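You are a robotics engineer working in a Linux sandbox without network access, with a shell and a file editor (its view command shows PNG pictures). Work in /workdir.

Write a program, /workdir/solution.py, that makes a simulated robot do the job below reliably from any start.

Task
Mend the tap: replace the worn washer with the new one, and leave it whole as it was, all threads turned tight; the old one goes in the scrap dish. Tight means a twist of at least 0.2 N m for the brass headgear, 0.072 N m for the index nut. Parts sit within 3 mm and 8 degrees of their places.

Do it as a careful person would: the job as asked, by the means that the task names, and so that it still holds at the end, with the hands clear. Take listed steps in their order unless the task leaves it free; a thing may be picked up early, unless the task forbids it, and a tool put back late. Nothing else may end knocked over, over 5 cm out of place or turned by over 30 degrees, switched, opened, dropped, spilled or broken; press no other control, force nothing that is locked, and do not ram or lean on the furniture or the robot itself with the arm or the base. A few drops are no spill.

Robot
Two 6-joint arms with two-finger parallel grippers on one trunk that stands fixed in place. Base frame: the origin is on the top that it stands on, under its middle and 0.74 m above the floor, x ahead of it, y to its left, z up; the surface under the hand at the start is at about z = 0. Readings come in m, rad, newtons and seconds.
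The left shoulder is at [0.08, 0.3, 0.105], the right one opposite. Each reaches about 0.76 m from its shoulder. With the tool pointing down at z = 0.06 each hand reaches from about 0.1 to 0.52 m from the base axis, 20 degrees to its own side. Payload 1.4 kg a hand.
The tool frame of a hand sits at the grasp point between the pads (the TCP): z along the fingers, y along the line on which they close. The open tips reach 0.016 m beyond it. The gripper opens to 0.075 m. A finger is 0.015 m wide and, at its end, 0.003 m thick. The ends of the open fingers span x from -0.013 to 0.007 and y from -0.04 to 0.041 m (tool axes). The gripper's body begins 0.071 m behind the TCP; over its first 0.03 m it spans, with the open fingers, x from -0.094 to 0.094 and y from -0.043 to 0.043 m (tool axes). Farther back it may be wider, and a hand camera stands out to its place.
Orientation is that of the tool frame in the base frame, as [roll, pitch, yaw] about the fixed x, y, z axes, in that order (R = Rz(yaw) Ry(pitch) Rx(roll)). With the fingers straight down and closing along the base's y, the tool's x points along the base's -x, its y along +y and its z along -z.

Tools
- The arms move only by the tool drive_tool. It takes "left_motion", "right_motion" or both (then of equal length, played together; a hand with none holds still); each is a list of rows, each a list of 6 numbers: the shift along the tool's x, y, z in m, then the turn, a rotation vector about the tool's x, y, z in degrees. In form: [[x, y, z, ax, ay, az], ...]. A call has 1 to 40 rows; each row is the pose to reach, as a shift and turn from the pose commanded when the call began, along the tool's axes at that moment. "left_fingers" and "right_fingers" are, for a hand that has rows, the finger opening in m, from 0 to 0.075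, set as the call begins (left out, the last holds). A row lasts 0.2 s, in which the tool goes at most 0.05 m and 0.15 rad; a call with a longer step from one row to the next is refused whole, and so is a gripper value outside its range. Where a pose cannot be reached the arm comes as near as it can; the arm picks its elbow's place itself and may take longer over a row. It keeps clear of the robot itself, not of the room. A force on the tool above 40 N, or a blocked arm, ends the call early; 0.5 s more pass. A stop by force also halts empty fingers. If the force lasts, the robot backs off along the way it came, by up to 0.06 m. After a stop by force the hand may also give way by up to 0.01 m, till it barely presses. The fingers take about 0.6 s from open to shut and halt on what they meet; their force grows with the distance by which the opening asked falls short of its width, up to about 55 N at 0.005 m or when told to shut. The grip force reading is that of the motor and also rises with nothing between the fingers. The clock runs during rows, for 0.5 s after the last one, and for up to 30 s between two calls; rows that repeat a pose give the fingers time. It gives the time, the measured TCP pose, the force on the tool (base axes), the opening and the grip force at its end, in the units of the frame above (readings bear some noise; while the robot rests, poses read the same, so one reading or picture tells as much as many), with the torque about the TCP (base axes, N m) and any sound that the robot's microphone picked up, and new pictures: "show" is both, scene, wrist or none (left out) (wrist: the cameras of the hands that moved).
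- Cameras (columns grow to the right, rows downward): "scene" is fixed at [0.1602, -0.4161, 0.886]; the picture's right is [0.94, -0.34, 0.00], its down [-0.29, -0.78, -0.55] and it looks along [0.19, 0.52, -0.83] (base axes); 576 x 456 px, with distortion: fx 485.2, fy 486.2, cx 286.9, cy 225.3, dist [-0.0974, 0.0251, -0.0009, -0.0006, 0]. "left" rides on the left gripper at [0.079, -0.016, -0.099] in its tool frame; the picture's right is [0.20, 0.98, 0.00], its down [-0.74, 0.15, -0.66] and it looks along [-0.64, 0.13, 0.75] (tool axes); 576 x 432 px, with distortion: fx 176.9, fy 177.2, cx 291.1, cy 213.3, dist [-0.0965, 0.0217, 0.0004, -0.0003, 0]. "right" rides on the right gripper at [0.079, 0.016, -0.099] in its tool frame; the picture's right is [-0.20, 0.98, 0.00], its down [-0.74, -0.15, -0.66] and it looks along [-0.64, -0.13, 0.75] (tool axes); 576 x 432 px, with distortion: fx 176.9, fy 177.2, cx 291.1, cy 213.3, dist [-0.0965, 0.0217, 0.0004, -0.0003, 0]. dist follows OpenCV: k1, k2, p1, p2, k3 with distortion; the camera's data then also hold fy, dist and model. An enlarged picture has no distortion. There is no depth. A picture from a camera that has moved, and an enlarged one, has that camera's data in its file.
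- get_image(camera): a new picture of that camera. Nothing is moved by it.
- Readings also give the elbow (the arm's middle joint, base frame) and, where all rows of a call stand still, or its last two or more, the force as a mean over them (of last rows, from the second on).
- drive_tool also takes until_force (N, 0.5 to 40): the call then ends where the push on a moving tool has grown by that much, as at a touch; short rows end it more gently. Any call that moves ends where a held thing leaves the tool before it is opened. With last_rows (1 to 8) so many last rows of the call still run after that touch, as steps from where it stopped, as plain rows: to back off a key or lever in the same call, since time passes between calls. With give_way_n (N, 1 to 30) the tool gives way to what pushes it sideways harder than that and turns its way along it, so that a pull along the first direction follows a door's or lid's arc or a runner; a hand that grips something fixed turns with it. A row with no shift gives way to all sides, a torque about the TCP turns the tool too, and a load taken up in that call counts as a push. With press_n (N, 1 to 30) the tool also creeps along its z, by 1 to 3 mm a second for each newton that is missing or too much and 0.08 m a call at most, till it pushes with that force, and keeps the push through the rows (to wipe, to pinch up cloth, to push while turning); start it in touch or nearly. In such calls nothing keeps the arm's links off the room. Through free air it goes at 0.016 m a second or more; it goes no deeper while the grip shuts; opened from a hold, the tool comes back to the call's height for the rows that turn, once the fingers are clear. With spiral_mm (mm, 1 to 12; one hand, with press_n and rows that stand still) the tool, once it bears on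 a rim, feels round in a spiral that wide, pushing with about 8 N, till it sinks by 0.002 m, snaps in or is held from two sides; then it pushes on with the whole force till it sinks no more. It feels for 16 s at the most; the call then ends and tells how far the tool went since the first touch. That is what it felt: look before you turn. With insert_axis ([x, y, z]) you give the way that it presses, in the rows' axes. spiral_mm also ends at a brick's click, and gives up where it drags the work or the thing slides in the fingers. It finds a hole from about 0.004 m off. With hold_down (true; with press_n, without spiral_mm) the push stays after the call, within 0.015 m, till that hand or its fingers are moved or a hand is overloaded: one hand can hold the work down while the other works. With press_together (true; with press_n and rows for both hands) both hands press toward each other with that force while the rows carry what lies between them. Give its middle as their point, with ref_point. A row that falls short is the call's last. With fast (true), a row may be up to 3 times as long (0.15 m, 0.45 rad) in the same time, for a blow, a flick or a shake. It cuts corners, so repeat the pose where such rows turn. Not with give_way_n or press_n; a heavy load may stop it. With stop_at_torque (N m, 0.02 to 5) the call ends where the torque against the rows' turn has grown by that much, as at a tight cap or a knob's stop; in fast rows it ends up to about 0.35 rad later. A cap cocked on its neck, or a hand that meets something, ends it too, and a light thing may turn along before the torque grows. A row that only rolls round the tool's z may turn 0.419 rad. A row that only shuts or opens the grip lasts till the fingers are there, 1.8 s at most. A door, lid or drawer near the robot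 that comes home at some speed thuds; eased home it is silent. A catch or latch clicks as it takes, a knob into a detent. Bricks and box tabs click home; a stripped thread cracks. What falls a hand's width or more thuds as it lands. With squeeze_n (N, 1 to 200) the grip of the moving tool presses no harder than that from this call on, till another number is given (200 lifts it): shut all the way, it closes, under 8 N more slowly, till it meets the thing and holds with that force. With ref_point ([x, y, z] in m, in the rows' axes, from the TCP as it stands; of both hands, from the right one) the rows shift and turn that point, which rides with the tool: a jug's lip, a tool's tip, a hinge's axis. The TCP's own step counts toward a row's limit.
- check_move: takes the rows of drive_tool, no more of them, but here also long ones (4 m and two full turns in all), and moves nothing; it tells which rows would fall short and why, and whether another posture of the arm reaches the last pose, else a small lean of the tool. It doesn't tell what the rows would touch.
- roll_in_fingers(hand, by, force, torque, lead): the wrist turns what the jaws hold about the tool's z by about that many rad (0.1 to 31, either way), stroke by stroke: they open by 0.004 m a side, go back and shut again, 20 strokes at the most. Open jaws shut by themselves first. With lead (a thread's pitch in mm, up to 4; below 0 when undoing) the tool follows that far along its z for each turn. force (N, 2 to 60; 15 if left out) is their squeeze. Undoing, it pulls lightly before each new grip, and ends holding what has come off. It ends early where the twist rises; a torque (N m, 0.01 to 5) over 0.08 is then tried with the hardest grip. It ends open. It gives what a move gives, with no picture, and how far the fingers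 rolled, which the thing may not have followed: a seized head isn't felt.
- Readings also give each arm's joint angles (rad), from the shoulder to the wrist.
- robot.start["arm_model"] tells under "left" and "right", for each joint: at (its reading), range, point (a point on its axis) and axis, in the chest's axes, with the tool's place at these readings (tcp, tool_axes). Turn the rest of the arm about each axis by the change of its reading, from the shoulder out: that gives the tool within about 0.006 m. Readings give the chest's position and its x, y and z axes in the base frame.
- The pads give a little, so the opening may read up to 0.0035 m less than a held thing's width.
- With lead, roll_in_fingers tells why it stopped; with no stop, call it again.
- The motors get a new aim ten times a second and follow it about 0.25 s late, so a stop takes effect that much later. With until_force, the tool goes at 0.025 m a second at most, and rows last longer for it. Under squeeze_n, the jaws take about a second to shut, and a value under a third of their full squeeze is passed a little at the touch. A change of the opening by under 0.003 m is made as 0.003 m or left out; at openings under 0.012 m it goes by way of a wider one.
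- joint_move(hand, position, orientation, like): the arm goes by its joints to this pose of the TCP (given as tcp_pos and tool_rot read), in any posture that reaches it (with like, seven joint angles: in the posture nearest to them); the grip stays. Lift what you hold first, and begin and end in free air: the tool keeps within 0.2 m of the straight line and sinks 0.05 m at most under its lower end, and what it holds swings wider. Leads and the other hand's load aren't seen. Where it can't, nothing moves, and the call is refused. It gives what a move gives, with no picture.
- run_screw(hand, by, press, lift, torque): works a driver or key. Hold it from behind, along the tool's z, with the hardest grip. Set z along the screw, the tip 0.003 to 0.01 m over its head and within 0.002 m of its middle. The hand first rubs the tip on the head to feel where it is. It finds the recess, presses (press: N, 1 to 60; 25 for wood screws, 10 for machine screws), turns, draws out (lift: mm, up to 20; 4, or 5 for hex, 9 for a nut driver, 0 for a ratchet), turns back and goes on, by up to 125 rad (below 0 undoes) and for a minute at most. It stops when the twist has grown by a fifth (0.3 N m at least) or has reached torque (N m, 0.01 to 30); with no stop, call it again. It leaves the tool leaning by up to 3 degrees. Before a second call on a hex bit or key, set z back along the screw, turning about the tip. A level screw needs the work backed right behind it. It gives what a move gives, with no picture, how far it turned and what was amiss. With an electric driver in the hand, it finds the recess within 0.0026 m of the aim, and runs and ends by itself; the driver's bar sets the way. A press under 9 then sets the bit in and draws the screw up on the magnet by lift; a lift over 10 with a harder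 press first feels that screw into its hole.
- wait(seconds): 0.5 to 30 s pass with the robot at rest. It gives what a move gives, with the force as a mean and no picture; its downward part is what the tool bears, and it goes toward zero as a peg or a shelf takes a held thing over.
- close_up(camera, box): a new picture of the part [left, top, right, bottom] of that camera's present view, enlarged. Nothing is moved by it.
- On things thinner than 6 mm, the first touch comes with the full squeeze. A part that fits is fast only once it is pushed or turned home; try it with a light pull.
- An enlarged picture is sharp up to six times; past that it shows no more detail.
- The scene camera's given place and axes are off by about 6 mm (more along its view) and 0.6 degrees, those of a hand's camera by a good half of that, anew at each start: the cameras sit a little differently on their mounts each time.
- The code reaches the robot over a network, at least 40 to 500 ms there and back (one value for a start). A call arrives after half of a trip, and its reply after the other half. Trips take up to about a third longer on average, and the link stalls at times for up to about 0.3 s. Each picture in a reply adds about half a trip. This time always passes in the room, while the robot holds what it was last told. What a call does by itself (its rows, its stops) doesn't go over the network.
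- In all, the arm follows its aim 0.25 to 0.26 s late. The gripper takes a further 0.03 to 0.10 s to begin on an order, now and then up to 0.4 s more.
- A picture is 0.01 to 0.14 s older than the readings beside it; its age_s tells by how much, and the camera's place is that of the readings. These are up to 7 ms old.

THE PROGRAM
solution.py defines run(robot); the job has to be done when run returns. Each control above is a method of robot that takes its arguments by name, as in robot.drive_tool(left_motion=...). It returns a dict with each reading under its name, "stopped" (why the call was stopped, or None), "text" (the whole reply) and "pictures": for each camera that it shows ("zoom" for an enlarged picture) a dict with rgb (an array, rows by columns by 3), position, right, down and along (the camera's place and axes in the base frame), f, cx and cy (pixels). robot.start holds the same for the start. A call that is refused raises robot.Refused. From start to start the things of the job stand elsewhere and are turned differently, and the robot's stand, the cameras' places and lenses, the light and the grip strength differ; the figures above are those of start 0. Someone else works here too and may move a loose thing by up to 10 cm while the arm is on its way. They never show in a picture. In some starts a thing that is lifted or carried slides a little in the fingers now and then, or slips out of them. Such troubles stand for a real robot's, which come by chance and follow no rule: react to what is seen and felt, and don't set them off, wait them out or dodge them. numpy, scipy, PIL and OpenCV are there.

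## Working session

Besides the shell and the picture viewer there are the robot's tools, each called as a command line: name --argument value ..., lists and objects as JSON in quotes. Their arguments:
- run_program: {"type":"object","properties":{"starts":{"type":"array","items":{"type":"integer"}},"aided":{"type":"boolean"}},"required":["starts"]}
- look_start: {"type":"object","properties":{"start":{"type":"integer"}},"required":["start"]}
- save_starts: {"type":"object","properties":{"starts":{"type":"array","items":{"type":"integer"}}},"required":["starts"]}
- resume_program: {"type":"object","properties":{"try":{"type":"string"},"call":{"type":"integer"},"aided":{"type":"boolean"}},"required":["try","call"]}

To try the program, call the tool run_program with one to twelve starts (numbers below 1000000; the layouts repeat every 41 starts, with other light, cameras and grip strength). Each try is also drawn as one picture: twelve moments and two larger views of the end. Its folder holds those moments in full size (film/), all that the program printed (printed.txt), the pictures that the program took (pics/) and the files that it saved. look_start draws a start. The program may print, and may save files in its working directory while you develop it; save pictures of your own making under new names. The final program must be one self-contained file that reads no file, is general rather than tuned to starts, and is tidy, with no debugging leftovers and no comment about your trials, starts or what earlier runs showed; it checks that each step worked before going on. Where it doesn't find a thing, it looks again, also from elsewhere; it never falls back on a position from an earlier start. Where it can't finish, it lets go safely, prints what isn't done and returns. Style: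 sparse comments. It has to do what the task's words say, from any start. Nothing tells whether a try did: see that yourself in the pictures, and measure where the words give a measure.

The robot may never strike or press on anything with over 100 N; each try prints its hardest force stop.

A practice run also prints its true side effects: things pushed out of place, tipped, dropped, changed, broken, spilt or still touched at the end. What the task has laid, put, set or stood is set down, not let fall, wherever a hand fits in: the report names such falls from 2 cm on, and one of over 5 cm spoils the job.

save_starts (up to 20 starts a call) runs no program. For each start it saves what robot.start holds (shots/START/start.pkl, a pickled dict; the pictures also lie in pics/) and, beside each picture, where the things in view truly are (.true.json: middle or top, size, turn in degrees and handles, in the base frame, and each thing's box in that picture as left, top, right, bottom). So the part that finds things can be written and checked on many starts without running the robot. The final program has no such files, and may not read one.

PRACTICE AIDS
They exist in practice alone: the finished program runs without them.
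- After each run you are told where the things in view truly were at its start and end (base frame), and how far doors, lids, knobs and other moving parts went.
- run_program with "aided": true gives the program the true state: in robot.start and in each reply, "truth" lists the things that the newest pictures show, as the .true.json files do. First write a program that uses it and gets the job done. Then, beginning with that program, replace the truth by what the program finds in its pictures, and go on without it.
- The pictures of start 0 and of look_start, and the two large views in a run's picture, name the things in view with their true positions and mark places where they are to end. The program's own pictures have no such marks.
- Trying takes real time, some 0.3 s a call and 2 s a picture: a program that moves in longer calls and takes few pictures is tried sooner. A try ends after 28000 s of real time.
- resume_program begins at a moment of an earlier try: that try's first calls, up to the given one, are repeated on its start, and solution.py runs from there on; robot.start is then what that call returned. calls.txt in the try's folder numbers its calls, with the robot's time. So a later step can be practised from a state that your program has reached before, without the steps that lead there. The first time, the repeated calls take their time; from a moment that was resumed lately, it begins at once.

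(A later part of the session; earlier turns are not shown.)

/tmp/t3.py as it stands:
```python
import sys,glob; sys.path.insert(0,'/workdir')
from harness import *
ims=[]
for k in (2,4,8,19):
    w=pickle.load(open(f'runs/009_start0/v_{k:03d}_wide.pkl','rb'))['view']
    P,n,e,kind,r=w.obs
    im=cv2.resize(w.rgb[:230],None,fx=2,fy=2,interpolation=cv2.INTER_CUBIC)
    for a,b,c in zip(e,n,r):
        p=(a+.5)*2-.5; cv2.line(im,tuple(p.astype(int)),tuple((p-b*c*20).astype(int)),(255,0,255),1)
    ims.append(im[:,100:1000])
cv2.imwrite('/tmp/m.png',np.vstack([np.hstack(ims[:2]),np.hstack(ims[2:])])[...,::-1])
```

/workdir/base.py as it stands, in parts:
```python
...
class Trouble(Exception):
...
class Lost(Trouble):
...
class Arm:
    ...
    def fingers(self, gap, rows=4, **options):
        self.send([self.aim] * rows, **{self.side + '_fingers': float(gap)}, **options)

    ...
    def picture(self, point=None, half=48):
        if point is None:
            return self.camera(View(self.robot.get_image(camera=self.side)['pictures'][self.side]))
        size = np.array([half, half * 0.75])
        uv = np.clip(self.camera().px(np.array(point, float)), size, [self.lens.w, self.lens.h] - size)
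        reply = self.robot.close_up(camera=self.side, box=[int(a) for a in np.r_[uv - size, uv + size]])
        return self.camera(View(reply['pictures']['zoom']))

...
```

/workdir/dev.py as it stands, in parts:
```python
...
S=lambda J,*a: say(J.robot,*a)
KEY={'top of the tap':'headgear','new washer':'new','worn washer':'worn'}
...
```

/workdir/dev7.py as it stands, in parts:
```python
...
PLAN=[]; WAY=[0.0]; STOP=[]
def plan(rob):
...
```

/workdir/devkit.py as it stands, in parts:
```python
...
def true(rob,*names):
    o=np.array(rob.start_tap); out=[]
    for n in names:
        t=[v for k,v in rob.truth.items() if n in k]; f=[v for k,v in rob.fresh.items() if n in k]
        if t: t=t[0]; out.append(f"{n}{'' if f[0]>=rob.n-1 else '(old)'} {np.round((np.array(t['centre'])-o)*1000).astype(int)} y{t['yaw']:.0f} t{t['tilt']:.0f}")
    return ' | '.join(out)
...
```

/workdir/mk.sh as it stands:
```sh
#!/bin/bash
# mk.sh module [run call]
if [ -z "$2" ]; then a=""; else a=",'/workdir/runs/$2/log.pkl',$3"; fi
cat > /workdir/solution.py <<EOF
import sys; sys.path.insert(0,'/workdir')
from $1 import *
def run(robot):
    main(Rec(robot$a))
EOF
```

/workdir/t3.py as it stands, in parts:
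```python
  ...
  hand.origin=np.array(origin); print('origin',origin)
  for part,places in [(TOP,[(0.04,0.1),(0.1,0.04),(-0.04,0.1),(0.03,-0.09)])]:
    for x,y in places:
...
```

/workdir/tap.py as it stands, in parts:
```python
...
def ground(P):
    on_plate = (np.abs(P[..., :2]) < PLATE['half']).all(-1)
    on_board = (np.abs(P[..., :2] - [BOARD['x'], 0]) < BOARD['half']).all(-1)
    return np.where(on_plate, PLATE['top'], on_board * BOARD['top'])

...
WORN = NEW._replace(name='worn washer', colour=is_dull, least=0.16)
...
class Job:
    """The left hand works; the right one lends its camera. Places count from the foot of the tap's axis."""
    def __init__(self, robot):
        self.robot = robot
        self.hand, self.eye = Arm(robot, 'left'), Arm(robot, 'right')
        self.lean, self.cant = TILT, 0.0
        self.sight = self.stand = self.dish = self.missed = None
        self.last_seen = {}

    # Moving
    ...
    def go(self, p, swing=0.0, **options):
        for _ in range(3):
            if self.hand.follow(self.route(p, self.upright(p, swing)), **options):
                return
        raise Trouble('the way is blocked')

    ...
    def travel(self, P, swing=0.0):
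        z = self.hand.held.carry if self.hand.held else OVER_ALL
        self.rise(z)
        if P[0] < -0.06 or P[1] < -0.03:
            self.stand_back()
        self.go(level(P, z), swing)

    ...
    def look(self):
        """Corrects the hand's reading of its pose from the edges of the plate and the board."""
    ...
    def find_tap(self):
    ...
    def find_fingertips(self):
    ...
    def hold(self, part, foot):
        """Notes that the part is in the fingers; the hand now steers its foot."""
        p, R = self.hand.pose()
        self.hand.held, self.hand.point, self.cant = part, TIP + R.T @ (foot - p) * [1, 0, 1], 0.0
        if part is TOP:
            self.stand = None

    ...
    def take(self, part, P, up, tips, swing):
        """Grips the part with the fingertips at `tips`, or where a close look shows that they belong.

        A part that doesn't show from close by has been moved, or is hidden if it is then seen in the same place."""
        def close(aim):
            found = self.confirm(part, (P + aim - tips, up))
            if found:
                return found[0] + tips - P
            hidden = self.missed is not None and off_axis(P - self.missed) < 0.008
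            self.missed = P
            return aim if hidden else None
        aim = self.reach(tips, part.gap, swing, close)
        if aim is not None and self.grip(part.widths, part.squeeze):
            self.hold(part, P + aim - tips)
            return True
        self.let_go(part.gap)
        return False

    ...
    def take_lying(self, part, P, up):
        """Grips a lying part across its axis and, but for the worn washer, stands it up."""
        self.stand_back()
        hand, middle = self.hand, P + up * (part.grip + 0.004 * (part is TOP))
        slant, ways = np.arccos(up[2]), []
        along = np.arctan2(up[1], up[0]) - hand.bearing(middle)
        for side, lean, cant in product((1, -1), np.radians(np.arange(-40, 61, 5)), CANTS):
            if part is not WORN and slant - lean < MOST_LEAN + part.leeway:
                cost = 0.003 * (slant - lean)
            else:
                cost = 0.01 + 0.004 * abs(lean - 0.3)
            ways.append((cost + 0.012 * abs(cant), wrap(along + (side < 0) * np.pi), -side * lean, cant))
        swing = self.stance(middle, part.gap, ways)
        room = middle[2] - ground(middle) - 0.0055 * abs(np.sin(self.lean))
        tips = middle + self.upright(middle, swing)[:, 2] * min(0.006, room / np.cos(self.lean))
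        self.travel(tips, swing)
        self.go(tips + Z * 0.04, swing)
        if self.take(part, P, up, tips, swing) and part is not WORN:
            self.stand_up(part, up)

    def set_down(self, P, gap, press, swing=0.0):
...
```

```bash
cd /workdir; for n in 125 129; do d=runs/047_start$n; echo == $d; sed -n '/TIPPED/,$p' $d/dev.txt | grep -v " look \|stand_back\|== fetch" | cut -c1-175 | head -48; done; for n in 126 127 128 130; do d=runs/047_start$n; echo == $d; sed -n '/TIPPED/,$p' $d/dev.txt | grep  "TIPPED\|spot\|reach\|grip \|set down\|##" | cut -c1-165; done
```

```text
== runs/047_start125
87 !! TIPPED headgear [ -15 -109   29] y-61 t84 | nut [ -51 -124   33] y-60 t84
88 == top_parked False t 208
95 confirm top of the tap [ 22.5 -91.9  21.1] up [-90. -40.  15.] 0.19 headgear [ -15 -109   29] y-61 t84
95 spot top of the tap [ 22.5 -91.9  21.1] up [-90. -40.  15.] 0.19 headgear [ -15 -109   29] y-61 t84
95 stance [ -50.5 -124.4   33.1] -115.5797013717658
100 confirm top of the tap [ 23.8 -94.4  21.1] up [-92. -37.  15.] 0.181 headgear [ -15 -109   29] y-61 t84
104 reach None p [ -42.7 -134.3   65.1] yaw -158 tilt -64.3 side -1.9 gap 34.0 Tz -0.18
105 take_lying p [ -42.8 -134.3   65.2] yaw -158 tilt -64.2 side -1.8 gap 34.4 Tz -0.11
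112 confirm top of the tap [ 22.9 -94.5  21.1] up [-92. -37.  15.] 0.183 headgear [ -15 -109   29] y-61 t84
112 spot top of the tap [ 22.9 -94.5  21.1] up [-92. -37.  15.] 0.183 headgear [ -15 -109   29] y-61 t84
112 stance [ -51.2 -124.4   33.1] -117.5056021081621
117 confirm top of the tap [ 23.9 -94.5  21.1] up [-92. -37.  15.] 0.158 headgear [ -15 -109   29] y-61 t84
118 reach None p [ -45.3 -129.4   61.6] yaw -159 tilt -62.8 side -0.5 gap 34.4 Tz 0.00
119 take_lying p [ -45.3 -129.6   61.7] yaw -159 tilt -62.8 side -0.5 gap 34.4 Tz 0.05
126 confirm top of the tap [ 23.  -94.5  21.1] up [-92. -37.  15.] 0.185 headgear [ -15 -109   29] y-61 t84
126 spot top of the tap [ 23.  -94.5  21.1] up [-92. -37.  15.] 0.185 headgear [ -15 -109   29] y-61 t84
126 stance [ -51.1 -124.4   33.1] -117.51390104021593
131 confirm top of the tap [ 24.  -94.6  21.1] up [-92. -37.  15.] 0.164 headgear [ -15 -109   29] y-61 t84
133 reach None p [ -44.4 -128.8   60.4] yaw -159 tilt -62.1 side -0.6 gap 34.4 Tz -0.13
134 take_lying p [ -44.6 -128.7   60.5] yaw -159 tilt -62.1 side -0.7 gap 34.4 Tz -0.02
141 confirm top of the tap [ 22.9 -94.5  21.1] up [-92. -37.  15.] 0.189 headgear [ -15 -109   29] y-61 t84
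141 spot top of the tap [ 22.9 -94.5  21.1] up [-92. -37.  15.] 0.189 headgear [ -15 -109   29] y-61 t84
141 stance [ -51.1 -124.5   33.1] -117.504745906585
146 confirm top of the tap [ 23.9 -94.8  21.1] up [-92. -37.  15.] 0.16 headgear [ -15 -109   29] y-61 t84
147 reach None p [ -44.9 -128.    59.6] yaw -159 tilt -61.5 side -0.6 gap 34.4 Tz -0.04
148 take_lying p [ -44.7 -127.6   59.6] yaw -158 tilt -61.5 side -0.7 gap 34.4 Tz 0.02
155 confirm top of the tap [ 23.  -94.6  21.1] up [-92. -37.  15.] 0.189 headgear [ -15 -109   29] y-61 t84
155 spot top of the tap [ 23.  -94.6  21.1] up [-92. -37.  15.] 0.189 headgear [ -15 -109   29] y-61 t84
155 stance [ -51.1 -124.5   33.1] -117.50595867897484
160 confirm top of the tap [ 24.  -94.4  21.1] up [-92. -37.  15.] 0.16 headgear [ -15 -109   29] y-61 t84
161 reach None p [ -44.4 -128.1   60.7] yaw -158 tilt -62.2 side -0.6 gap 34.4 Tz -0.07
162 take_lying p [ -44.9 -128.3   60.9] yaw -158 tilt -62.3 side -0.7 gap 34.4 Tz 0.00
169 confirm top of the tap [ 22.9 -94.5  21.1] up [-92. -37.  15.] 0.186 headgear [ -15 -109   29] y-61 t84
169 spot top of the tap [ 22.9 -94.5  21.1] up [-92. -37.  15.] 0.186 headgear [ -15 -109   29] y-61 t84
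169 stance [ -51.2 -124.4   33.1] -117.50695700825781
174 confirm top of the tap [ 24.  -94.6  21.1] up [-92. -37.  15.] 0.16 headgear [ -15 -109   29] y-61 t84
175 reach None p [ -45.3 -129.8   62.7] yaw -159 tilt -63.3 side -0.5 gap 34.4 Tz 0.01
176 take_lying p [ -45.5 -130.    62.8] yaw -159 tilt -63.3 side -0.5 gap 34.4 Tz 0.05
183 confirm top of the tap [ 23.  -94.6  21.1] up [-92. -37.  15.] 0.187 headgear [ -15 -109   29] y-61 t84
183 spot top of the tap [ 23.  -94.6  21.1] up [-92. -37.  15.] 0.187 headgear [ -15 -109   29] y-61 t84
183 stance [ -51.1 -124.5   33.1] -117.50449995972858
188 confirm top of the tap [ 19.2 -85.1  21.1] up [-86. -49.  15.] 0.16 headgear [ -15 -109   29] y-61 t84
191 confirm top of the tap [ 19.4 -85.4  21.1] up [-86. -49.  15.] 0.163 headgear [ -15 -109   29] y-61 t84
192 reach None p [ -47.3 -125.2   62.2] yaw -158 tilt -62.6 side 0.4 gap 34.4 Tz 0.00
193 take_lying p [ -47.1 -125.    62.3] yaw -158 tilt -62.6 side 0.6 gap 34.4 Tz 0.06
200 confirm top of the tap [ 23.  -94.5  21.1] up [-92. -37.  15.] 0.183 headgear [ -14 -109   29] y-60 t84
200 spot top of the tap [ 23.  -94.5  21.1] up [-92. -37.  15.] 0.183 headgear [ -14 -109   29] y-60 t84
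200 stance [ -51.1 -124.4   33.1] -117.51414627379327
== runs/047_start129
78 !! TIPPED headgear [-12  49  43] y114 t84 | nut [-46  30  47] y115 t84
81 confirm top of the tap None 0.0 headgear [-12  49  43] y114 t84
81 == top_parked False t 0
88 confirm top of the tap [25.  63.4 29.7] up [-88. -43.  23.] 0.159 headgear [-12  49  43] y114 t84
88 spot top of the tap [25.  63.4 29.7] up [-88. -43.  23.] 0.159 headgear [-12  49  43] y114 t84
90 stance [-45.8  28.9  47.9] 41.61082592638262
95 confirm top of the tap [20.2 68.5 24.5] up [-83. -48.  30.] 0.134 headgear [-12  49  43] y114 t84
98 confirm top of the tap None -0.0 headgear(old) [-12  49  43] y114 t84
98 reach None p [-43.9  32.7  55.9] yaw 27 tilt 32.5 side -3.7 gap 34.6 Tz -0.02
99 take_lying p [-44.   32.4  55.9] yaw 27 tilt 32.5 side -3.6 gap 34.6 Tz -0.03
106 confirm top of the tap [25.3 66.2 35.1] up [-87. -46.  15.] 0.152 headgear [-12  49  43] y114 t84
106 spot top of the tap [25.3 66.2 35.1] up [-87. -46.  15.] 0.152 headgear [-12  49  43] y114 t84
106 stance [-45.3  28.7  47.1] 43.627336049457405
111 confirm top of the tap [23.  69.2 35.1] up [-86. -49.  15.] 0.149 headgear [-12  49  43] y114 t84
115 reach [-44.9  33.1  41.9] p [-43.4  36.9  43. ] yaw 29 tilt 32.0 side 1.4 gap 34.2 Tz -0.03
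116 grip False p [-43.4  36.6  43. ] yaw 29 tilt 31.9 side 1.2 gap 20.9 Tz 0.05 56.4
117 take_lying p [-43.2  36.7  43.1] yaw 29 tilt 31.9 side 1.2 gap 33.8 Tz 0.04
124 confirm top of the tap [25.7 64.6 35.1] up [-92. -37.  15.] 0.173 headgear [-13  50  43] y108 t84
124 spot top of the tap [25.7 64.6 35.1] up [-92. -37.  15.] 0.173 headgear [-13  50  43] y108 t84
124 stance [-48.4  34.6  47.1] 36.59991795324205
129 confirm top of the tap [25.3 66.7 35.1] up [-90. -40.  15.] 0.166 headgear [-13  50  43] y108 t84
134 reach [-46.   37.9  41.9] p [-46.5  37.5  41.7] yaw 23 tilt 30.4 side -0.2 gap 33.8 Tz -0.01
135 grip True p [-46.3  37.7  41.9] yaw 23 tilt 30.4 side -0.3 gap 19.8 Tz -0.02 55.2
136 stance [42. 55. 23.] -105.00000000000001
144 set down [42. 55. 23.] p [ 45.   60.2 105.1] yaw -113 tilt -51.4 side 0.7 gap 33.8 Tz 0.03
144 == stand_up None t 308
144 take_lying p [ 45.   60.2 105.1] yaw -113 tilt -51.4 side 0.7 gap 33.8 Tz 0.03
148 spot top of the tap [47.2 69.1 23. ] up [  0.   0. 100.] 0.083 headgear [48 69 64] y-74 t0
149 top (array([48. , 68.7, 23. ]), 15) [20. 17.] headgear [48 69 64] y-74 t0 | handle [48 69 85] y-73 t0 | nut [ 48  69 103] y-71 t0
149 stance [47.2 69.1 99.8] -36.94281571250637
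154 confirm top of the tap [47.7 68.8 23. ] up [  0.   0. 100.] 0.23 headgear [48 69 64] y-74 t0
158 reach [47.7 68.8 99.8] p [47.9 69.4 99.5] yaw -42 tilt 14.8 side -0.0 gap 33.8 Tz -0.01
159 grip True p [47.9 69.4 99.6] yaw -42 tilt 14.8 side -0.0 gap 18.6 Tz 0.01 56.3
168 set down [42. 55. 23.] p [41.3 53.5 99.2] yaw -8 tilt 14.9 side 0.1 gap 39.5 Tz -0.03
168 == park_top None t 348
170 confirm top of the tap [40.1 53.8 23. ] up [  0.   0. 100.] 0.2 headgear [42 53 64] y-39 t0
170 == top_parked True t 0
172 END headgear [42 53 64] y-39 t0 | handle [42 53 85] y-39 t0 | nut [ 42  53 103] y-37 t0 | new [ -79 -159   29] y-117 t0 | worn [ 0  0 65] y-90 t0 | seal [-1 -1 69] y-86 t0
== runs/047_start126
83 !! TIPPED headgear [-22  99  31] y-67 t79 | nut [-60 101  39] y-63 t79
91 spot top of the tap [20.5 94.7 21.1] up [-99.   3.  15.] 0.155 headgear [-22  99  31] y-67 t79
98 reach None p [-51.   95.3  44.3] yaw -1 tilt 53.5 side 8.2 gap 33.6 Tz 0.01
106 spot top of the tap [20.5 94.2 21.1] up [-99.   3.  15.] 0.153 headgear [-22  99  31] y-67 t79
118 reach [-54.5  96.8  29.7] p [-54.6  96.8  29.6] yaw -2 tilt 55.1 side 0.2 gap 33.6 Tz -0.04
119 grip True p [-54.7  97.4  29.5] yaw -2 tilt 55.1 side 0.3 gap 18.7 Tz 0.00 55.8
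128 set down [42. 55. 23.] p [ 43.8  57.9 101.1] yaw -120 tilt -25.9 side 0.9 gap 33.6 Tz -0.03
132 spot top of the tap [39.9 47.3 23. ] up [  0.   0. 100.] 0.075 headgear [40 47 64] y-139 t0
144 reach [40.1 47.4 99.8] p [ 40.   46.7 100.2] yaw -23 tilt 15.2 side -0.0 gap 33.6 Tz 0.01
145 grip True p [ 39.9  46.7 100.2] yaw -23 tilt 15.2 side 0.1 gap 18.7 Tz -0.02 56.5
154 set down [42. 55. 23.] p [ 42.5  55.3 100.4] yaw -15 tilt 14.8 side -0.2 gap 39.6 Tz 0.02
== runs/047_start127
87 !! TIPPED headgear [ 66 107  32] y-20 t91 | nut [ 80 143  31] y-20 t91
97 spot top of the tap [56.5 69.7 21.1] up [31. 94. 15.] 0.123 headgear [ 66 107  32] y-20 t91
110 reach [ 76.1 143.9  27.9] p [ 76.1 144.3  28.2] yaw 72 tilt -31.7 side 3.5 gap 34.0 Tz 0.03
111 grip True p [ 75.8 144.4  28.3] yaw 72 tilt -31.7 side 3.4 gap 18.6 Tz 0.01 51.3
122 set down [42. 55. 23.] p [ 50.6  52.8 104.6] yaw -21 tilt 49.6 side -0.1 gap 33.6 Tz -0.01
126 spot top of the tap [33.9 57.8 23. ] up [  0.   0. 100.] 0.08 headgear [34 58 64] y-161 t0
137 reach [34.7 57.9 99.8] p [34.2 57.9 99.7] yaw -51 tilt 15.3 side -0.0 gap 33.6 Tz 0.01
138 grip True p [34.2 57.5 99.8] yaw -51 tilt 15.3 side 0.0 gap 18.6 Tz -0.01 51.3
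146 set down [42. 55. 23.] p [ 42.6  56.1 101.1] yaw -21 tilt 15.1 side -0.1 gap 39.5 Tz -0.01
== runs/047_start128
85 !! TIPPED headgear [ 86 -16  32] y-18 t78 | nut [ 72 -52  40] y-17 t78
93 spot top of the tap [97.9 21.6 26.7] up [-27. -96.   7.] 0.151 headgear [ 86 -16  32] y-18 t78
103 reach None p [ 77.1 -59.5  37.2] yaw -106 tilt 0.3 side 2.0 gap 34.3 Tz 0.00
111 spot top of the tap [98.2 21.1 26.7] up [-27. -96.   7.] 0.155 headgear [ 86 -16  32] y-17 t78
130 reach [ 77.2 -60.2  20.8] p [ 79.3 -60.3  24.2] yaw -106 tilt -0.3 side 0.2 gap 34.3 Tz 0.03
131 grip True p [ 79.7 -60.4  24.3] yaw -106 tilt -0.2 side 0.3 gap 18.3 Tz -0.01 49.8
141 set down [ -20.  -150.    27.5] p [ -71.8 -211.9   31.5] yaw -130 tilt -0.5 side -0.3 gap 34.3 Tz 0.00
148 spot top of the tap None 0.09 headgear [ -51 -174   29] y-32 t84
154 spot top of the tap [ -24.1 -140.    26.7] up [-61. -79.   7.] 0.179 headgear [ -51 -174   29] y-32 t84
171 reach [ -70.8 -201.9   27.8] p [ -72.2 -202.9   27.3] yaw -128 tilt -40.6 side 10.2 gap 34.3 Tz 0.00
172 grip True p [ -72.1 -202.8   27.2] yaw -128 tilt -40.6 side 10.2 gap 18.7 Tz 0.02 49.7
184 set down [42. 55. 23.] p [ 46.7  53.9 102.6] yaw -8 tilt 45.8 side 0.2 gap 33.9 Tz -0.03
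191 spot top of the tap [44.  54.1 23. ] up [  0.   0. 100.] 0.175 headgear [44 54 64] y115 t0
201 reach [44.2 53.  99.8] p [44.  52.5 99.4] yaw -30 tilt 14.9 side 0.1 gap 33.9 Tz -0.01
202 grip True p [44.  52.9 99.5] yaw -30 tilt 14.9 side 0.1 gap 18.7 Tz 0.02 49.7
210 set down [42. 55. 23.] p [ 41.6  54.  100.1] yaw -7 tilt 15.0 side 0.2 gap 39.8 Tz 0.01
== runs/047_start130
79 !! TIPPED headgear [47 55 64] y-12 t0 | nut [ 47  55 103] y-8 t0
```

```bash
cd /workdir; python - <<'EOF'
s=open('tap.py').read()
def rep(a,b):
    global s
    assert s.count(a)==1,(s.count(a),a)
    s=s.replace(a,b)
rep("""                cost = 0.003 * (slant - lean)
            else:
                cost = 0.01 + 0.004 * abs(lean - 0.3)
""","""                cost = 0.003 * max(lean, slant - lean)
            else:
                cost = 0.01 + 0.004 * abs(lean - 0.3)
            cost += 0.012 * sum(abs(failed + side * lean) < 0.15 for failed in self.failed_leans)
""")
rep("""        self.go(tips + Z * 0.04, swing)
        if self.take(part, P, up, tips, swing) and part is not WORN:
""","""        self.go(tips + Z * 0.04, swing)
        self.failed_leans.append(self.lean)
        if self.take(part, P, up, tips, swing) and part is not WORN:
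""")
rep("""            self.hold(part, P + aim - tips)
            return True
""","""            self.hold(part, P + aim - tips)
            self.failed_leans = []
            return True
""")
rep("        self.last_seen = {}\n","        self.last_seen, self.failed_leans = {}, []\n")
open('tap.py','w').write(s)
EOF
sed -n '/def take_lying/,/def set_down/p' tap.py; sed -i 's/for origin in \[.*\]:/for origin in [(0.375,0.1,0),(0.325,0.2,0)]:/; s/\[(TOP,\[(0.04,0.1),(0.1,0.04),(-0.04,0.1),(0.03,-0.09)\])\]/[(TOP,[(0.1,0.04),(-0.04,0.1),(0.03,-0.09)]),(NEW,[(0.06,-0.22),(-0.08,-0.15),(0.0,-0.055)])]/' t3.py; python t3.py
```

```text
    def take_lying(self, part, P, up):
        """Grips a lying part across its axis and, but for the worn washer, stands it up."""
        self.stand_back()
        hand, middle = self.hand, P + up * (part.grip + 0.004 * (part is TOP))
        slant, ways = np.arccos(up[2]), []
        along = np.arctan2(up[1], up[0]) - hand.bearing(middle)
        for side, lean, cant in product((1, -1), np.radians(np.arange(-40, 61, 5)), CANTS):
            if part is not WORN and slant - lean < MOST_LEAN + part.leeway:
                cost = 0.003 * max(lean, slant - lean)
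            else:
                cost = 0.01 + 0.004 * abs(lean - 0.3)
            cost += 0.012 * sum(abs(failed + side * lean) < 0.15 for failed in self.failed_leans)
            ways.append((cost + 0.012 * abs(cant), wrap(along + (side < 0) * np.pi), -side * lean, cant))
        swing = self.stance(middle, part.gap, ways)
        room = middle[2] - ground(middle) - 0.0055 * abs(np.sin(self.lean))
        tips = middle + self.upright(middle, swing)[:, 2] * min(0.006, room / np.cos(self.lean))
        self.travel(tips, swing)
        self.go(tips + Z * 0.04, swing)
        self.failed_leans.append(self.lean)
        if self.take(part, P, up, tips, swing) and part is not WORN:
            self.stand_up(part, up)

    def set_down(self, P, gap, press, swing=0.0):
origin (0.375, 0.1, 0)
top 0.1 0.04 86/19 1/-0  c16|86/19 1/-0  c16|86/18 1/0  c17|0/0  c21|0/-0  c21|0/-0  c15|2/-0  c18|86/19 1/0  c13|86/19 1/-0  c15|86/19 1/-0  c19|86/19 1/0  c21|86/18 1/-0  c16
top -0.04 0.1 86/19 1/-0  c20|86/18 1/-0  c21|3/0  c20|1/-0  c21|1/-0  c21|0/-0  c22|0/0  c22|0/0  c20|1/0  c11|3/-0  c12|86/19 1/-0  c16|86/19 1/-0  c15
top 0.03 -0.09 86/18 1/-0  c15|86/18 1/-0  c14|86/18 1/0  c3|86/18 1/-0  c3|86/18 1/-0  c13|86/19 1/0  c14|86/19 1/0  c5|2/0  c6|2/0  c21|0/-0  c21|86/19 1/0  c21|86/18 1/-0  c20
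new 0.06 -0.22 100/10 2/-0  c16|100/10 2/-0  c16|100/10 1/-0  c24|15/0  c23|1/0  c25|10/0  c23|5/-0  c19|5/-0  c19|1/-0  c25|5/-0  c12|100/10 1/-0  c24|100/10 2/-0  c16
new -0.08 -0.15 100/10 2/-0  c16|100/10 2/-0  c16|16/0  c19|11/0  c19|11/0  c19|99/10 1/-0  c21|5/0  c19|0/-0  c17|1/-0  c25|11/-0  c24|16/-0  c23|100/10 2/-0  c16
new 0.0 -0.055 98/10 2/-0  c11|99/10 2/-0  c14|100/10 6/-0  c14|100/10 2/-0  c13|99/10 1/-0  c12|97/9 1/-0  c12|98/10 1/-0  c12|10/0  c10|1/-0  c14|6/-0  c17|16/-0  c22|98/10 2/-0  c12
origin (0.325, 0.2, 0)
top 0.1 0.04 86/19 0/0  c17|86/18 0/0  c17|3/-0  c15|1/0  c20|1/0  c20|0/0  c14|2/-0  c16|86/19 1/-0  c13|4/-0  c13|1/-0  c20|86/19 0/0  c20|86/19 0/0  c19
top -0.04 0.1 87/18 0/0  c20|87/18 0/0  c18|3/0  c17|1/0  c20|1/0  c20|0/0  c20|0/-0  c20|0/0  c14|2/0  c13|86/19 0/0  c15|86/19 0/0  c17|86/19 0/0  c16
top 0.03 -0.09 86/18 0/0  c18|86/18 0/0  c17|86/18 1/-0  c5|2/0  c6|86/18 0/0  c9|86/19 1/-0  c14|86/19 1/-0  c5|2/-0  c6|1/-0  c20|1/-0  c20|3/0  c17|86/19 0/0  c20
new 0.06 -0.22 100/10 1/-0  c25|100/10 1/-0  c25|100/10 1/-0  c25|2/0  c22|1/0  c25|10/0  c23|5/0  c19|5/-0  c19|1/-0  c25|2/-0  c25|100/10 1/-0  c25|100/10 1/-0  c25
new -0.08 -0.15 100/10 1/-0  c25|100/10 1/-0  c25|16/0  c23|11/0  c19|11/0  c19|99/10 1/-0  c21|5/0  c19|2/-0  c16|1/-0  c25|1/-0  c25|16/-0  c23|100/10 1/-0  c25
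new 0.0 -0.055 99/10 1/-0  c12|99/10 1/-0  c15|100/10 1/-0  c8|100/10 1/-0  c12|99/10 1/-0  c13|99/10 1/-0  c13|10/0  c4|5/0  c15|1/-0  c15|1/-0  c19|16/-0  c23|100/10 1/-0  c13
```

```bash
cd /workdir; python - <<'EOF'
s=open('tap.py').read()
a="                return found[0] + tips - P\n"
assert s.count(a)==1
s=s.replace(a,"                return tips + found[0] - P + (found[1] - up) * part.grip\n")
open('tap.py','w').write(s)
EOF
cat > dev9.py <<'EOF'
"""The top or the new washer is let go tilted, so that it falls over; the test ends once it is held upright again."""
import dev, dev7
from dev import *
from dev7 import PLAN, plan
Arm.send=dev7._send
def tip(J):
    _,x,y,swing,lean=PLAN.pop(0); P=np.array([x,y,0.]); P[2]=ground(P)+0.012; part=J.hand.held
    J.travel(P,swing); J.look(); J.lean+=lean; J.go(P,swing)
    J.hand.held=None; J.hand.fingers(0.06,6); J.hand.fingers(0.06,4); J.hand.held=part
    J.hand.picture(); S(J,'!! TIPPED',true(J.robot,KEY[part.name]))
    raise Lost('test')
def over(J): raise Trouble('the test is over')
_park=Job.park_top
def main(rob):
    plan(rob)
    if PLAN[0][0]=='top':
        Job.park_top=lambda J: tip(J) if PLAN else _park(J)
        Job.remove_washer=over
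    else:
        Job.open_tap=lambda J:(J.find_tap(),J.find_fingertips())
        Job.remove_washer=lambda J:None
        Job.seat_washer=lambda J: tip(J) if PLAN else over(J)
    dev.main(rob)
EOF
cat > scen.txt <<'EOF'
[["top",0.03,-0.05,0.8,0.5]]
[["new",0.0,-0.15,0.0,0.9]]
[["new",0.04,-0.06,1.2,0.8]]
[["new",-0.05,-0.12,-1.5,0.8]]
[["top",0.04,0.055,-0.6,0.5]]
EOF
./mk.sh dev9
```

```text
(no output)
```

run_program --starts '[131,132,133,134,135]' --aided true

```text
start 131: the program ran to its end; ended at 355 s after 199 calls; force stops 2, the hardest at 46 N; side effects: none; picture: runs/048_start131/film.png
truly, at the start (base frame, m): new washer middle [0.428, -0.008, 0.029], turned -152.0 degrees; chrome shroud middle [0.375, 0.1, 0.086], turned -90.0 degrees; cross handle middle [0.375, 0.1, 0.121], turned -90.0 degrees; marker ring middle [0.375, 0.1, 0.129], turned -90.0 degrees; index nut middle [0.375, 0.1, 0.139], turned -90.0 degrees; tap scrap top [0.375, 0.275, 0.013], turned -90.0 degrees; red shorts middle [0.411, -0.294, 0.033], its own corners (two of the hem, then the upper outer ends) [[0.363, -0.284, 0.001], [0.369, -0.402, 0.001], [0.478, -0.414, 0.005], [0.504, -0.266, 0.003]], the middle of its top edge [0.433, -0.371, 0.001], 18% lying open; scrap dish middle [0.375, 0.275, 0.02], turned -90.0 degrees; spare tap body middle [0.358, 0.1, 0.039], turned -90.0 degrees; tap mending board middle [0.345, 0.1, 0.005], turned -90.0 degrees; teal t-shirt middle [0.419, 0.525, 0.035], its own corners (two of the hem, then the upper outer ends) [[0.338, 0.53, 0.002], [0.414, 0.548, 0.001], [0.435, 0.427, 0.001], [0.358, 0.598, 0.003]], the middle of its top edge [0.511, 0.472, 0.002], 17% lying open; tap leaflet middle [0.663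, 0.105, 0.133], turned -83.0 degrees; tea towel middle [0.724, -0.259, 0.191], its own corners [[0.859, -0.25, 0.087], [0.612, -0.247, 0.066], [0.593, -0.272, 0.081], [0.838, -0.264, 0.065]], 10% lying open
truly, at the end (base frame, m): new washer middle [0.355, -0.051, 0.029], turned -153.0 degrees; chrome shroud middle [0.375, 0.1, 0.086], turned -82.0 degrees; cross handle middle [0.375, 0.099, 0.121], turned -80.0 degrees; marker ring middle [0.375, 0.099, 0.129], turned -80.0 degrees; index nut middle [0.375, 0.1, 0.139], turned -81.0 degrees; tap scrap top [0.375, 0.275, 0.013], turned -90.0 degrees; red shorts middle [0.411, -0.294, 0.033], its own corners (two of the hem, then the upper outer ends) [[0.363, -0.284, 0.001], [0.369, -0.402, 0.001], [0.478, -0.414, 0.005], [0.504, -0.266, 0.003]], the middle of its top edge [0.433, -0.371, 0.001], 18% lying open; spare tap body middle [0.358, 0.1, 0.039], turned -90.0 degrees; tap mending board middle [0.345, 0.1, 0.005], turned -90.0 degrees; tea towel middle [0.724, -0.259, 0.191], its own corners [[0.859, -0.25, 0.087], [0.612, -0.247, 0.066], [0.593, -0.272, 0.081], [0.838, -0.264, 0.065]], 10% lying open; tap leaflet middle [0.663, 0.105, 0.133], turned -83.0 degrees; scrap dish middle [0.375, 0.275, 0.02], turned -90.0 degrees
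plan [['new', 0.04, -0.06, 1.2, 0.8]]
Stopped, as the test is over. Not done: fit the new washer; screw the top back in; tighten both threads

start 132: the program ran to its end; ended at 241 s after 108 calls; force stops 0; side effects: none; picture: runs/048_start132/film.png
truly, at the start (base frame, m): new washer middle [0.324, 0.096, 0.029], turned 12.0 degrees; brass headgear middle [0.325, 0.2, 0.1], turned -90.0 degrees; chrome shroud middle [0.325, 0.2, 0.086], turned -90.0 degrees; cross handle middle [0.325, 0.2, 0.121], turned -90.0 degrees; marker ring middle [0.325, 0.2, 0.129], turned -90.0 degrees; index nut middle [0.325, 0.2, 0.139], turned -90.0 degrees; tap scrap top [0.325, 0.375, 0.013], turned -90.0 degrees; red shorts middle [0.362, -0.195, 0.033], its own corners (two of the hem, then the upper outer ends) [[0.313, -0.184, 0.001], [0.319, -0.302, 0.001], [0.428, -0.314, 0.004], [0.454, -0.166, 0.003]], the middle of its top edge [0.383, -0.271, 0.001], 18% lying open; scrap dish middle [0.325, 0.375, 0.02], turned -90.0 degrees; spare tap body middle [0.308, 0.2, 0.039], turned -90.0 degrees; tap mending board middle [0.295, 0.2, 0.005], turned -90.0 degrees; tap leaflet middle [0.632, 0.22, 0.133], turned -100.0 degrees; tea towel middle [0.672, -0.161, 0.191], its own corners [[0.806, -0.15, 0.088], [0.561, -0.15, 0.066], [0.543, -0.172, 0.082], [0.783, -0.166, 0.065]], 10% lying open; teal t-shirt middle [0.369, 0.625, 0.035], its own corners (two of the hem, then the upper outer ends) [[0.288, 0.63, 0.002], [0.364, 0.648, 0.001], [0.385, 0.527, 0.001], [0.308, 0.698, 0.003]], the middle of its top edge [0.461, 0.572, 0.002], 17% lying open; tea towel middle [0.734, -0.159, -0.104], its own corners [[0.877, -0.149, -0.205], [0.611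, -0.146, -0.229], [0.592, -0.165, -0.205], [0.863, -0.168, -0.225]], 10% lying open
truly, at the end (base frame, m): new washer middle [0.324, 0.096, 0.029], turned 12.0 degrees; fibre seal middle [0.325, 0.2, 0.069], turned -90.0 degrees; brass headgear middle [0.293, 0.302, 0.029], turned -80.0 degrees; chrome shroud middle [0.298, 0.302, 0.031], turned -88.0 degrees; cross handle middle [0.273, 0.301, 0.031], turned -80.0 degrees; marker ring middle [0.264, 0.301, 0.032], turned -80.0 degrees; index nut middle [0.255, 0.3, 0.033], turned -80.0 degrees; worn washer middle [0.325, 0.2, 0.065], turned -90.0 degrees; tap scrap top [0.325, 0.376, 0.013], turned -91.0 degrees; spare tap body middle [0.308, 0.2, 0.039], turned -90.0 degrees; scrap dish middle [0.325, 0.376, 0.02], turned -91.0 degrees; tap mending board middle [0.295, 0.2, 0.005], turned -90.0 degrees; red shorts middle [0.362, -0.195, 0.033], its own corners (two of the hem, then the upper outer ends) [[0.313, -0.184, 0.001], [0.319, -0.302, 0.001], [0.428, -0.314, 0.004], [0.454, -0.166, 0.003]], the middle of its top edge [0.383, -0.271, 0.001], 18% lying open; teal t-shirt middle [0.369, 0.625, 0.035], its own corners (two of the hem, then the upper outer ends) [[0.288, 0.63, 0.002], [0.364, 0.648, 0.001], [0.385, 0.527, 0.001], [0.308, 0.698, 0.003]], the middle of its top edge [0.461, 0.572, 0.002], 17% lying open; tap leaflet middle [0.632, 0.22, 0.133], turned -100.0 degrees; tea towel middle [0.672, -0.161, 0.191], its own corners [[0.806, -0.15, 0.088], [0.561, -0.15, 0.066], [0.543, -0.172, 0.082], [0.783, -0.166, 0.065]], 10% lying open
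plan [['top', 0.04, 0.055, -0.6, 0.5]]
Stopped, as the way is blocked. Not done: take the top off the tap; put the worn washer in the scrap dish; fit the new washer; screw the top back in; tighten both threads

start 133: the program ran to its end; ended at 344 s after 153 calls; force stops 0; side effects: none; picture: runs/048_start133/film.png
truly, at the start (base frame, m): new washer middle [0.338, 0.015, 0.029], turned 50.0 degrees; brass headgear middle [0.325, 0.15, 0.1], turned -90.0 degrees; chrome shroud middle [0.325, 0.15, 0.086], turned -90.0 degrees; cross handle middle [0.325, 0.15, 0.121], turned -90.0 degrees; marker ring middle [0.325, 0.15, 0.129], turned -90.0 degrees; index nut middle [0.325, 0.15, 0.139], turned -90.0 degrees; tap scrap top [0.325, 0.325, 0.013], turned -90.0 degrees; red shorts middle [0.362, -0.245, 0.033], its own corners (two of the hem, then the upper outer ends) [[0.313, -0.234, 0.001], [0.319, -0.352, 0.001], [0.428, -0.364, 0.004], [0.454, -0.216, 0.003]], the middle of its top edge [0.383, -0.321, 0.001], 18% lying open; scrap dish middle [0.325, 0.325, 0.02], turned -90.0 degrees; spare tap body middle [0.308, 0.15, 0.039], turned -90.0 degrees; tap mending board middle [0.295, 0.15, 0.005], turned -90.0 degrees; tap leaflet middle [0.634, 0.202, 0.133], turned -96.0 degrees; tea towel middle [0.672, -0.211, 0.191], its own corners [[0.806, -0.2, 0.088], [0.561, -0.2, 0.066], [0.543, -0.222, 0.082], [0.783, -0.216, 0.065]], 10% lying open; teal t-shirt middle [0.369, 0.575, 0.035], its own corners (two of the hem, then the upper outer ends) [[0.288, 0.58, 0.002], [0.364, 0.598, 0.001], [0.385, 0.477, 0.001], [0.308, 0.648, 0.003]], the middle of its top edge [0.461, 0.522, 0.002], 17% lying open; tea towel middle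 [0.734, -0.209, -0.104], its own corners [[0.877, -0.199, -0.205], [0.611, -0.196, -0.229], [0.592, -0.215, -0.205], [0.863, -0.218, -0.225]], 10% lying open
truly, at the end (base frame, m): new washer middle [0.338, 0.015, 0.029], turned 50.0 degrees; fibre seal middle [0.325, 0.15, 0.069], turned -90.0 degrees; brass headgear middle [0.367, 0.205, 0.064], turned -131.0 degrees; chrome shroud middle [0.367, 0.204, 0.051], turned -148.0 degrees; cross handle middle [0.367, 0.205, 0.085], turned -130.0 degrees; marker ring middle [0.367, 0.205, 0.093], turned -129.0 degrees; index nut middle [0.367, 0.205, 0.103], turned -127.0 degrees; worn washer middle [0.325, 0.15, 0.065], turned -90.0 degrees; tap scrap top [0.325, 0.325, 0.013], turned -90.0 degrees; spare tap body middle [0.308, 0.15, 0.039], turned -90.0 degrees; tap mending board middle [0.295, 0.15, 0.005], turned -90.0 degrees; scrap dish middle [0.325, 0.325, 0.02], turned -90.0 degrees; red shorts middle [0.362, -0.245, 0.033], its own corners (two of the hem, then the upper outer ends) [[0.313, -0.234, 0.001], [0.319, -0.352, 0.001], [0.428, -0.364, 0.004], [0.454, -0.216, 0.003]], the middle of its top edge [0.383, -0.321, 0.001], 18% lying open; tap leaflet middle [0.634, 0.202, 0.133], turned -96.0 degrees; tea towel middle [0.672, -0.211, 0.191], its own corners [[0.806, -0.2, 0.088], [0.561, -0.2, 0.066], [0.543, -0.222, 0.082], [0.783, -0.216, 0.065]], 10% lying open; teal t-shirt middle [0.369, 0.575, 0.035], its own corners (two of the hem, then the upper outer ends) [[0.288, 0.58, 0.002], [0.364, 0.598, 0.001], [0.385, 0.477, 0.001], [0.308, 0.648, 0.003]], the middle of its top edge [0.461, 0.522, 0.002], 17% lying open
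plan [['top', 0.03, -0.05, 0.8, 0.5]]
Stopped, as the test is over. Not done: put the worn washer in the scrap dish; fit the new washer; screw the top back in; tighten both threads

start 134: the program ran to its end; ended at 86 s after 49 calls; force stops 3, the hardest at 41 N; side effects: none; picture: runs/048_start134/film.png
truly, at the start (base frame, m): new washer middle [0.304, 0.039, 0.029], turned -17.0 degrees; chrome shroud middle [0.325, 0.15, 0.086], turned -90.0 degrees; cross handle middle [0.325, 0.15, 0.121], turned -90.0 degrees; marker ring middle [0.325, 0.15, 0.129], turned -90.0 degrees; index nut middle [0.325, 0.15, 0.139], turned -90.0 degrees; tap scrap top [0.325, 0.325, 0.013], turned -90.0 degrees; red shorts middle [0.362, -0.245, 0.033], its own corners (two of the hem, then the upper outer ends) [[0.313, -0.234, 0.001], [0.319, -0.352, 0.001], [0.428, -0.364, 0.004], [0.454, -0.216, 0.003]], the middle of its top edge [0.383, -0.321, 0.001], 18% lying open; scrap dish middle [0.325, 0.325, 0.02], turned -90.0 degrees; spare tap body middle [0.308, 0.15, 0.039], turned -90.0 degrees; tap mending board middle [0.295, 0.15, 0.005], turned -90.0 degrees; tap leaflet middle [0.633, 0.149, 0.133], turned -96.0 degrees; tea towel middle [0.672, -0.211, 0.191], its own corners [[0.806, -0.2, 0.088], [0.561, -0.2, 0.066], [0.543, -0.222, 0.082], [0.783, -0.216, 0.065]], 10% lying open; teal t-shirt middle [0.369, 0.575, 0.035], its own corners (two of the hem, then the upper outer ends) [[0.288, 0.58, 0.002], [0.364, 0.598, 0.001], [0.385, 0.477, 0.001], [0.308, 0.648, 0.003]], the middle of its top edge [0.461, 0.522, 0.002], 17% lying open; tea towel middle [0.734, -0.209, -0.104], its own corners [[0.877, -0.199, -0.205], [0.611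, -0.196, -0.229], [0.592, -0.215, -0.205], [0.863, -0.218, -0.225]], 10% lying open
truly, at the end (base frame, m): new washer middle [0.27, -0.011, 0.016], turned 114.0 degrees; brass headgear middle [0.325, 0.15, 0.1], turned -90.0 degrees; chrome shroud middle [0.325, 0.15, 0.086], turned -90.0 degrees; cross handle middle [0.325, 0.15, 0.121], turned -90.0 degrees; marker ring middle [0.325, 0.15, 0.129], turned -90.0 degrees; index nut middle [0.325, 0.15, 0.139], turned -90.0 degrees; red shorts middle [0.362, -0.245, 0.033], its own corners (two of the hem, then the upper outer ends) [[0.313, -0.234, 0.001], [0.319, -0.352, 0.001], [0.428, -0.364, 0.004], [0.454, -0.216, 0.003]], the middle of its top edge [0.383, -0.321, 0.001], 18% lying open; spare tap body middle [0.308, 0.15, 0.039], turned -90.0 degrees; tap mending board middle [0.295, 0.15, 0.005], turned -90.0 degrees; tea towel middle [0.672, -0.211, 0.191], its own corners [[0.806, -0.2, 0.088], [0.561, -0.2, 0.066], [0.543, -0.222, 0.082], [0.783, -0.216, 0.065]], 10% lying open; scrap dish middle [0.325, 0.325, 0.02], turned -90.0 degrees; tap leaflet middle [0.633, 0.149, 0.133], turned -96.0 degrees
plan [['new', 0.0, -0.15, 0.0, 0.9]]
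Stopped, as the way is blocked. Not done: fit the new washer; screw the top back in; tighten both threads

start 135: the program ran to its end; ended at 259 s after 165 calls; force stops 1, the hardest at 50 N; side effects: none; picture: runs/048_start135/film.png
truly, at the start (base frame, m): new washer middle [0.389, -0.137, 0.029], turned -11.0 degrees; chrome shroud middle [0.375, 0.1, 0.086], turned -90.0 degrees; cross handle middle [0.375, 0.1, 0.121], turned -90.0 degrees; index nut middle [0.375, 0.1, 0.139], turned -90.0 degrees; tap scrap top [0.375, 0.275, 0.013], turned -90.0 degrees; red shorts middle [0.411, -0.294, 0.033], its own corners (two of the hem, then the upper outer ends) [[0.363, -0.284, 0.001], [0.369, -0.402, 0.001], [0.478, -0.414, 0.005], [0.504, -0.266, 0.003]], the middle of its top edge [0.433, -0.371, 0.001], 18% lying open; scrap dish middle [0.375, 0.275, 0.02], turned -90.0 degrees; spare tap body middle [0.358, 0.1, 0.039], turned -90.0 degrees; tap mending board middle [0.345, 0.1, 0.005], turned -90.0 degrees; teal t-shirt middle [0.419, 0.525, 0.035], its own corners (two of the hem, then the upper outer ends) [[0.338, 0.53, 0.002], [0.414, 0.548, 0.001], [0.435, 0.427, 0.001], [0.358, 0.598, 0.003]], the middle of its top edge [0.511, 0.472, 0.002], 17% lying open; tea towel middle [0.722, -0.261, 0.191], its own corners [[0.856, -0.25, 0.088], [0.611, -0.25, 0.066], [0.593, -0.272, 0.082], [0.833, -0.266, 0.065]], 10% lying open; tap leaflet middle [0.669, 0.058, 0.133], turned -86.0 degrees; tea towel middle [0.784, -0.259, -0.104], its own corners [[0.927, -0.249, -0.205], [0.661, -0.246, -0.229], [0.642, -0.265, -0.205], [0.913, -0.268, -0.225]], 10% lying open
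truly, at the end (base frame, m): new washer middle [0.351, -0.006, 0.016], turned 115.0 degrees; brass headgear middle [0.376, 0.1, 0.1], turned -71.0 degrees; chrome shroud middle [0.376, 0.1, 0.087], turned -71.0 degrees; cross handle middle [0.376, 0.1, 0.121], turned -70.0 degrees; marker ring middle [0.376, 0.1, 0.129], turned -70.0 degrees; index nut middle [0.376, 0.1, 0.139], turned -70.0 degrees; tap scrap top [0.375, 0.275, 0.013], turned -90.0 degrees; spare tap body middle [0.359, 0.1, 0.039], turned -90.0 degrees; tap mending board middle [0.345, 0.1, 0.005], turned -90.0 degrees; red shorts middle [0.411, -0.294, 0.033], its own corners (two of the hem, then the upper outer ends) [[0.363, -0.284, 0.001], [0.369, -0.402, 0.001], [0.478, -0.414, 0.004], [0.504, -0.266, 0.003]], the middle of its top edge [0.433, -0.371, 0.001], 18% lying open; scrap dish middle [0.375, 0.275, 0.02], turned -90.0 degrees; tap leaflet middle [0.669, 0.058, 0.133], turned -86.0 degrees; tea towel middle [0.722, -0.261, 0.191], its own corners [[0.856, -0.25, 0.088], [0.611, -0.25, 0.066], [0.593, -0.272, 0.082], [0.833, -0.266, 0.065]], 10% lying open
plan [['new', -0.05, -0.12, -1.5, 0.8]]
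Stopped, as the way is blocked. Not done: fit the new washer; screw the top back in; tighten both threads
```

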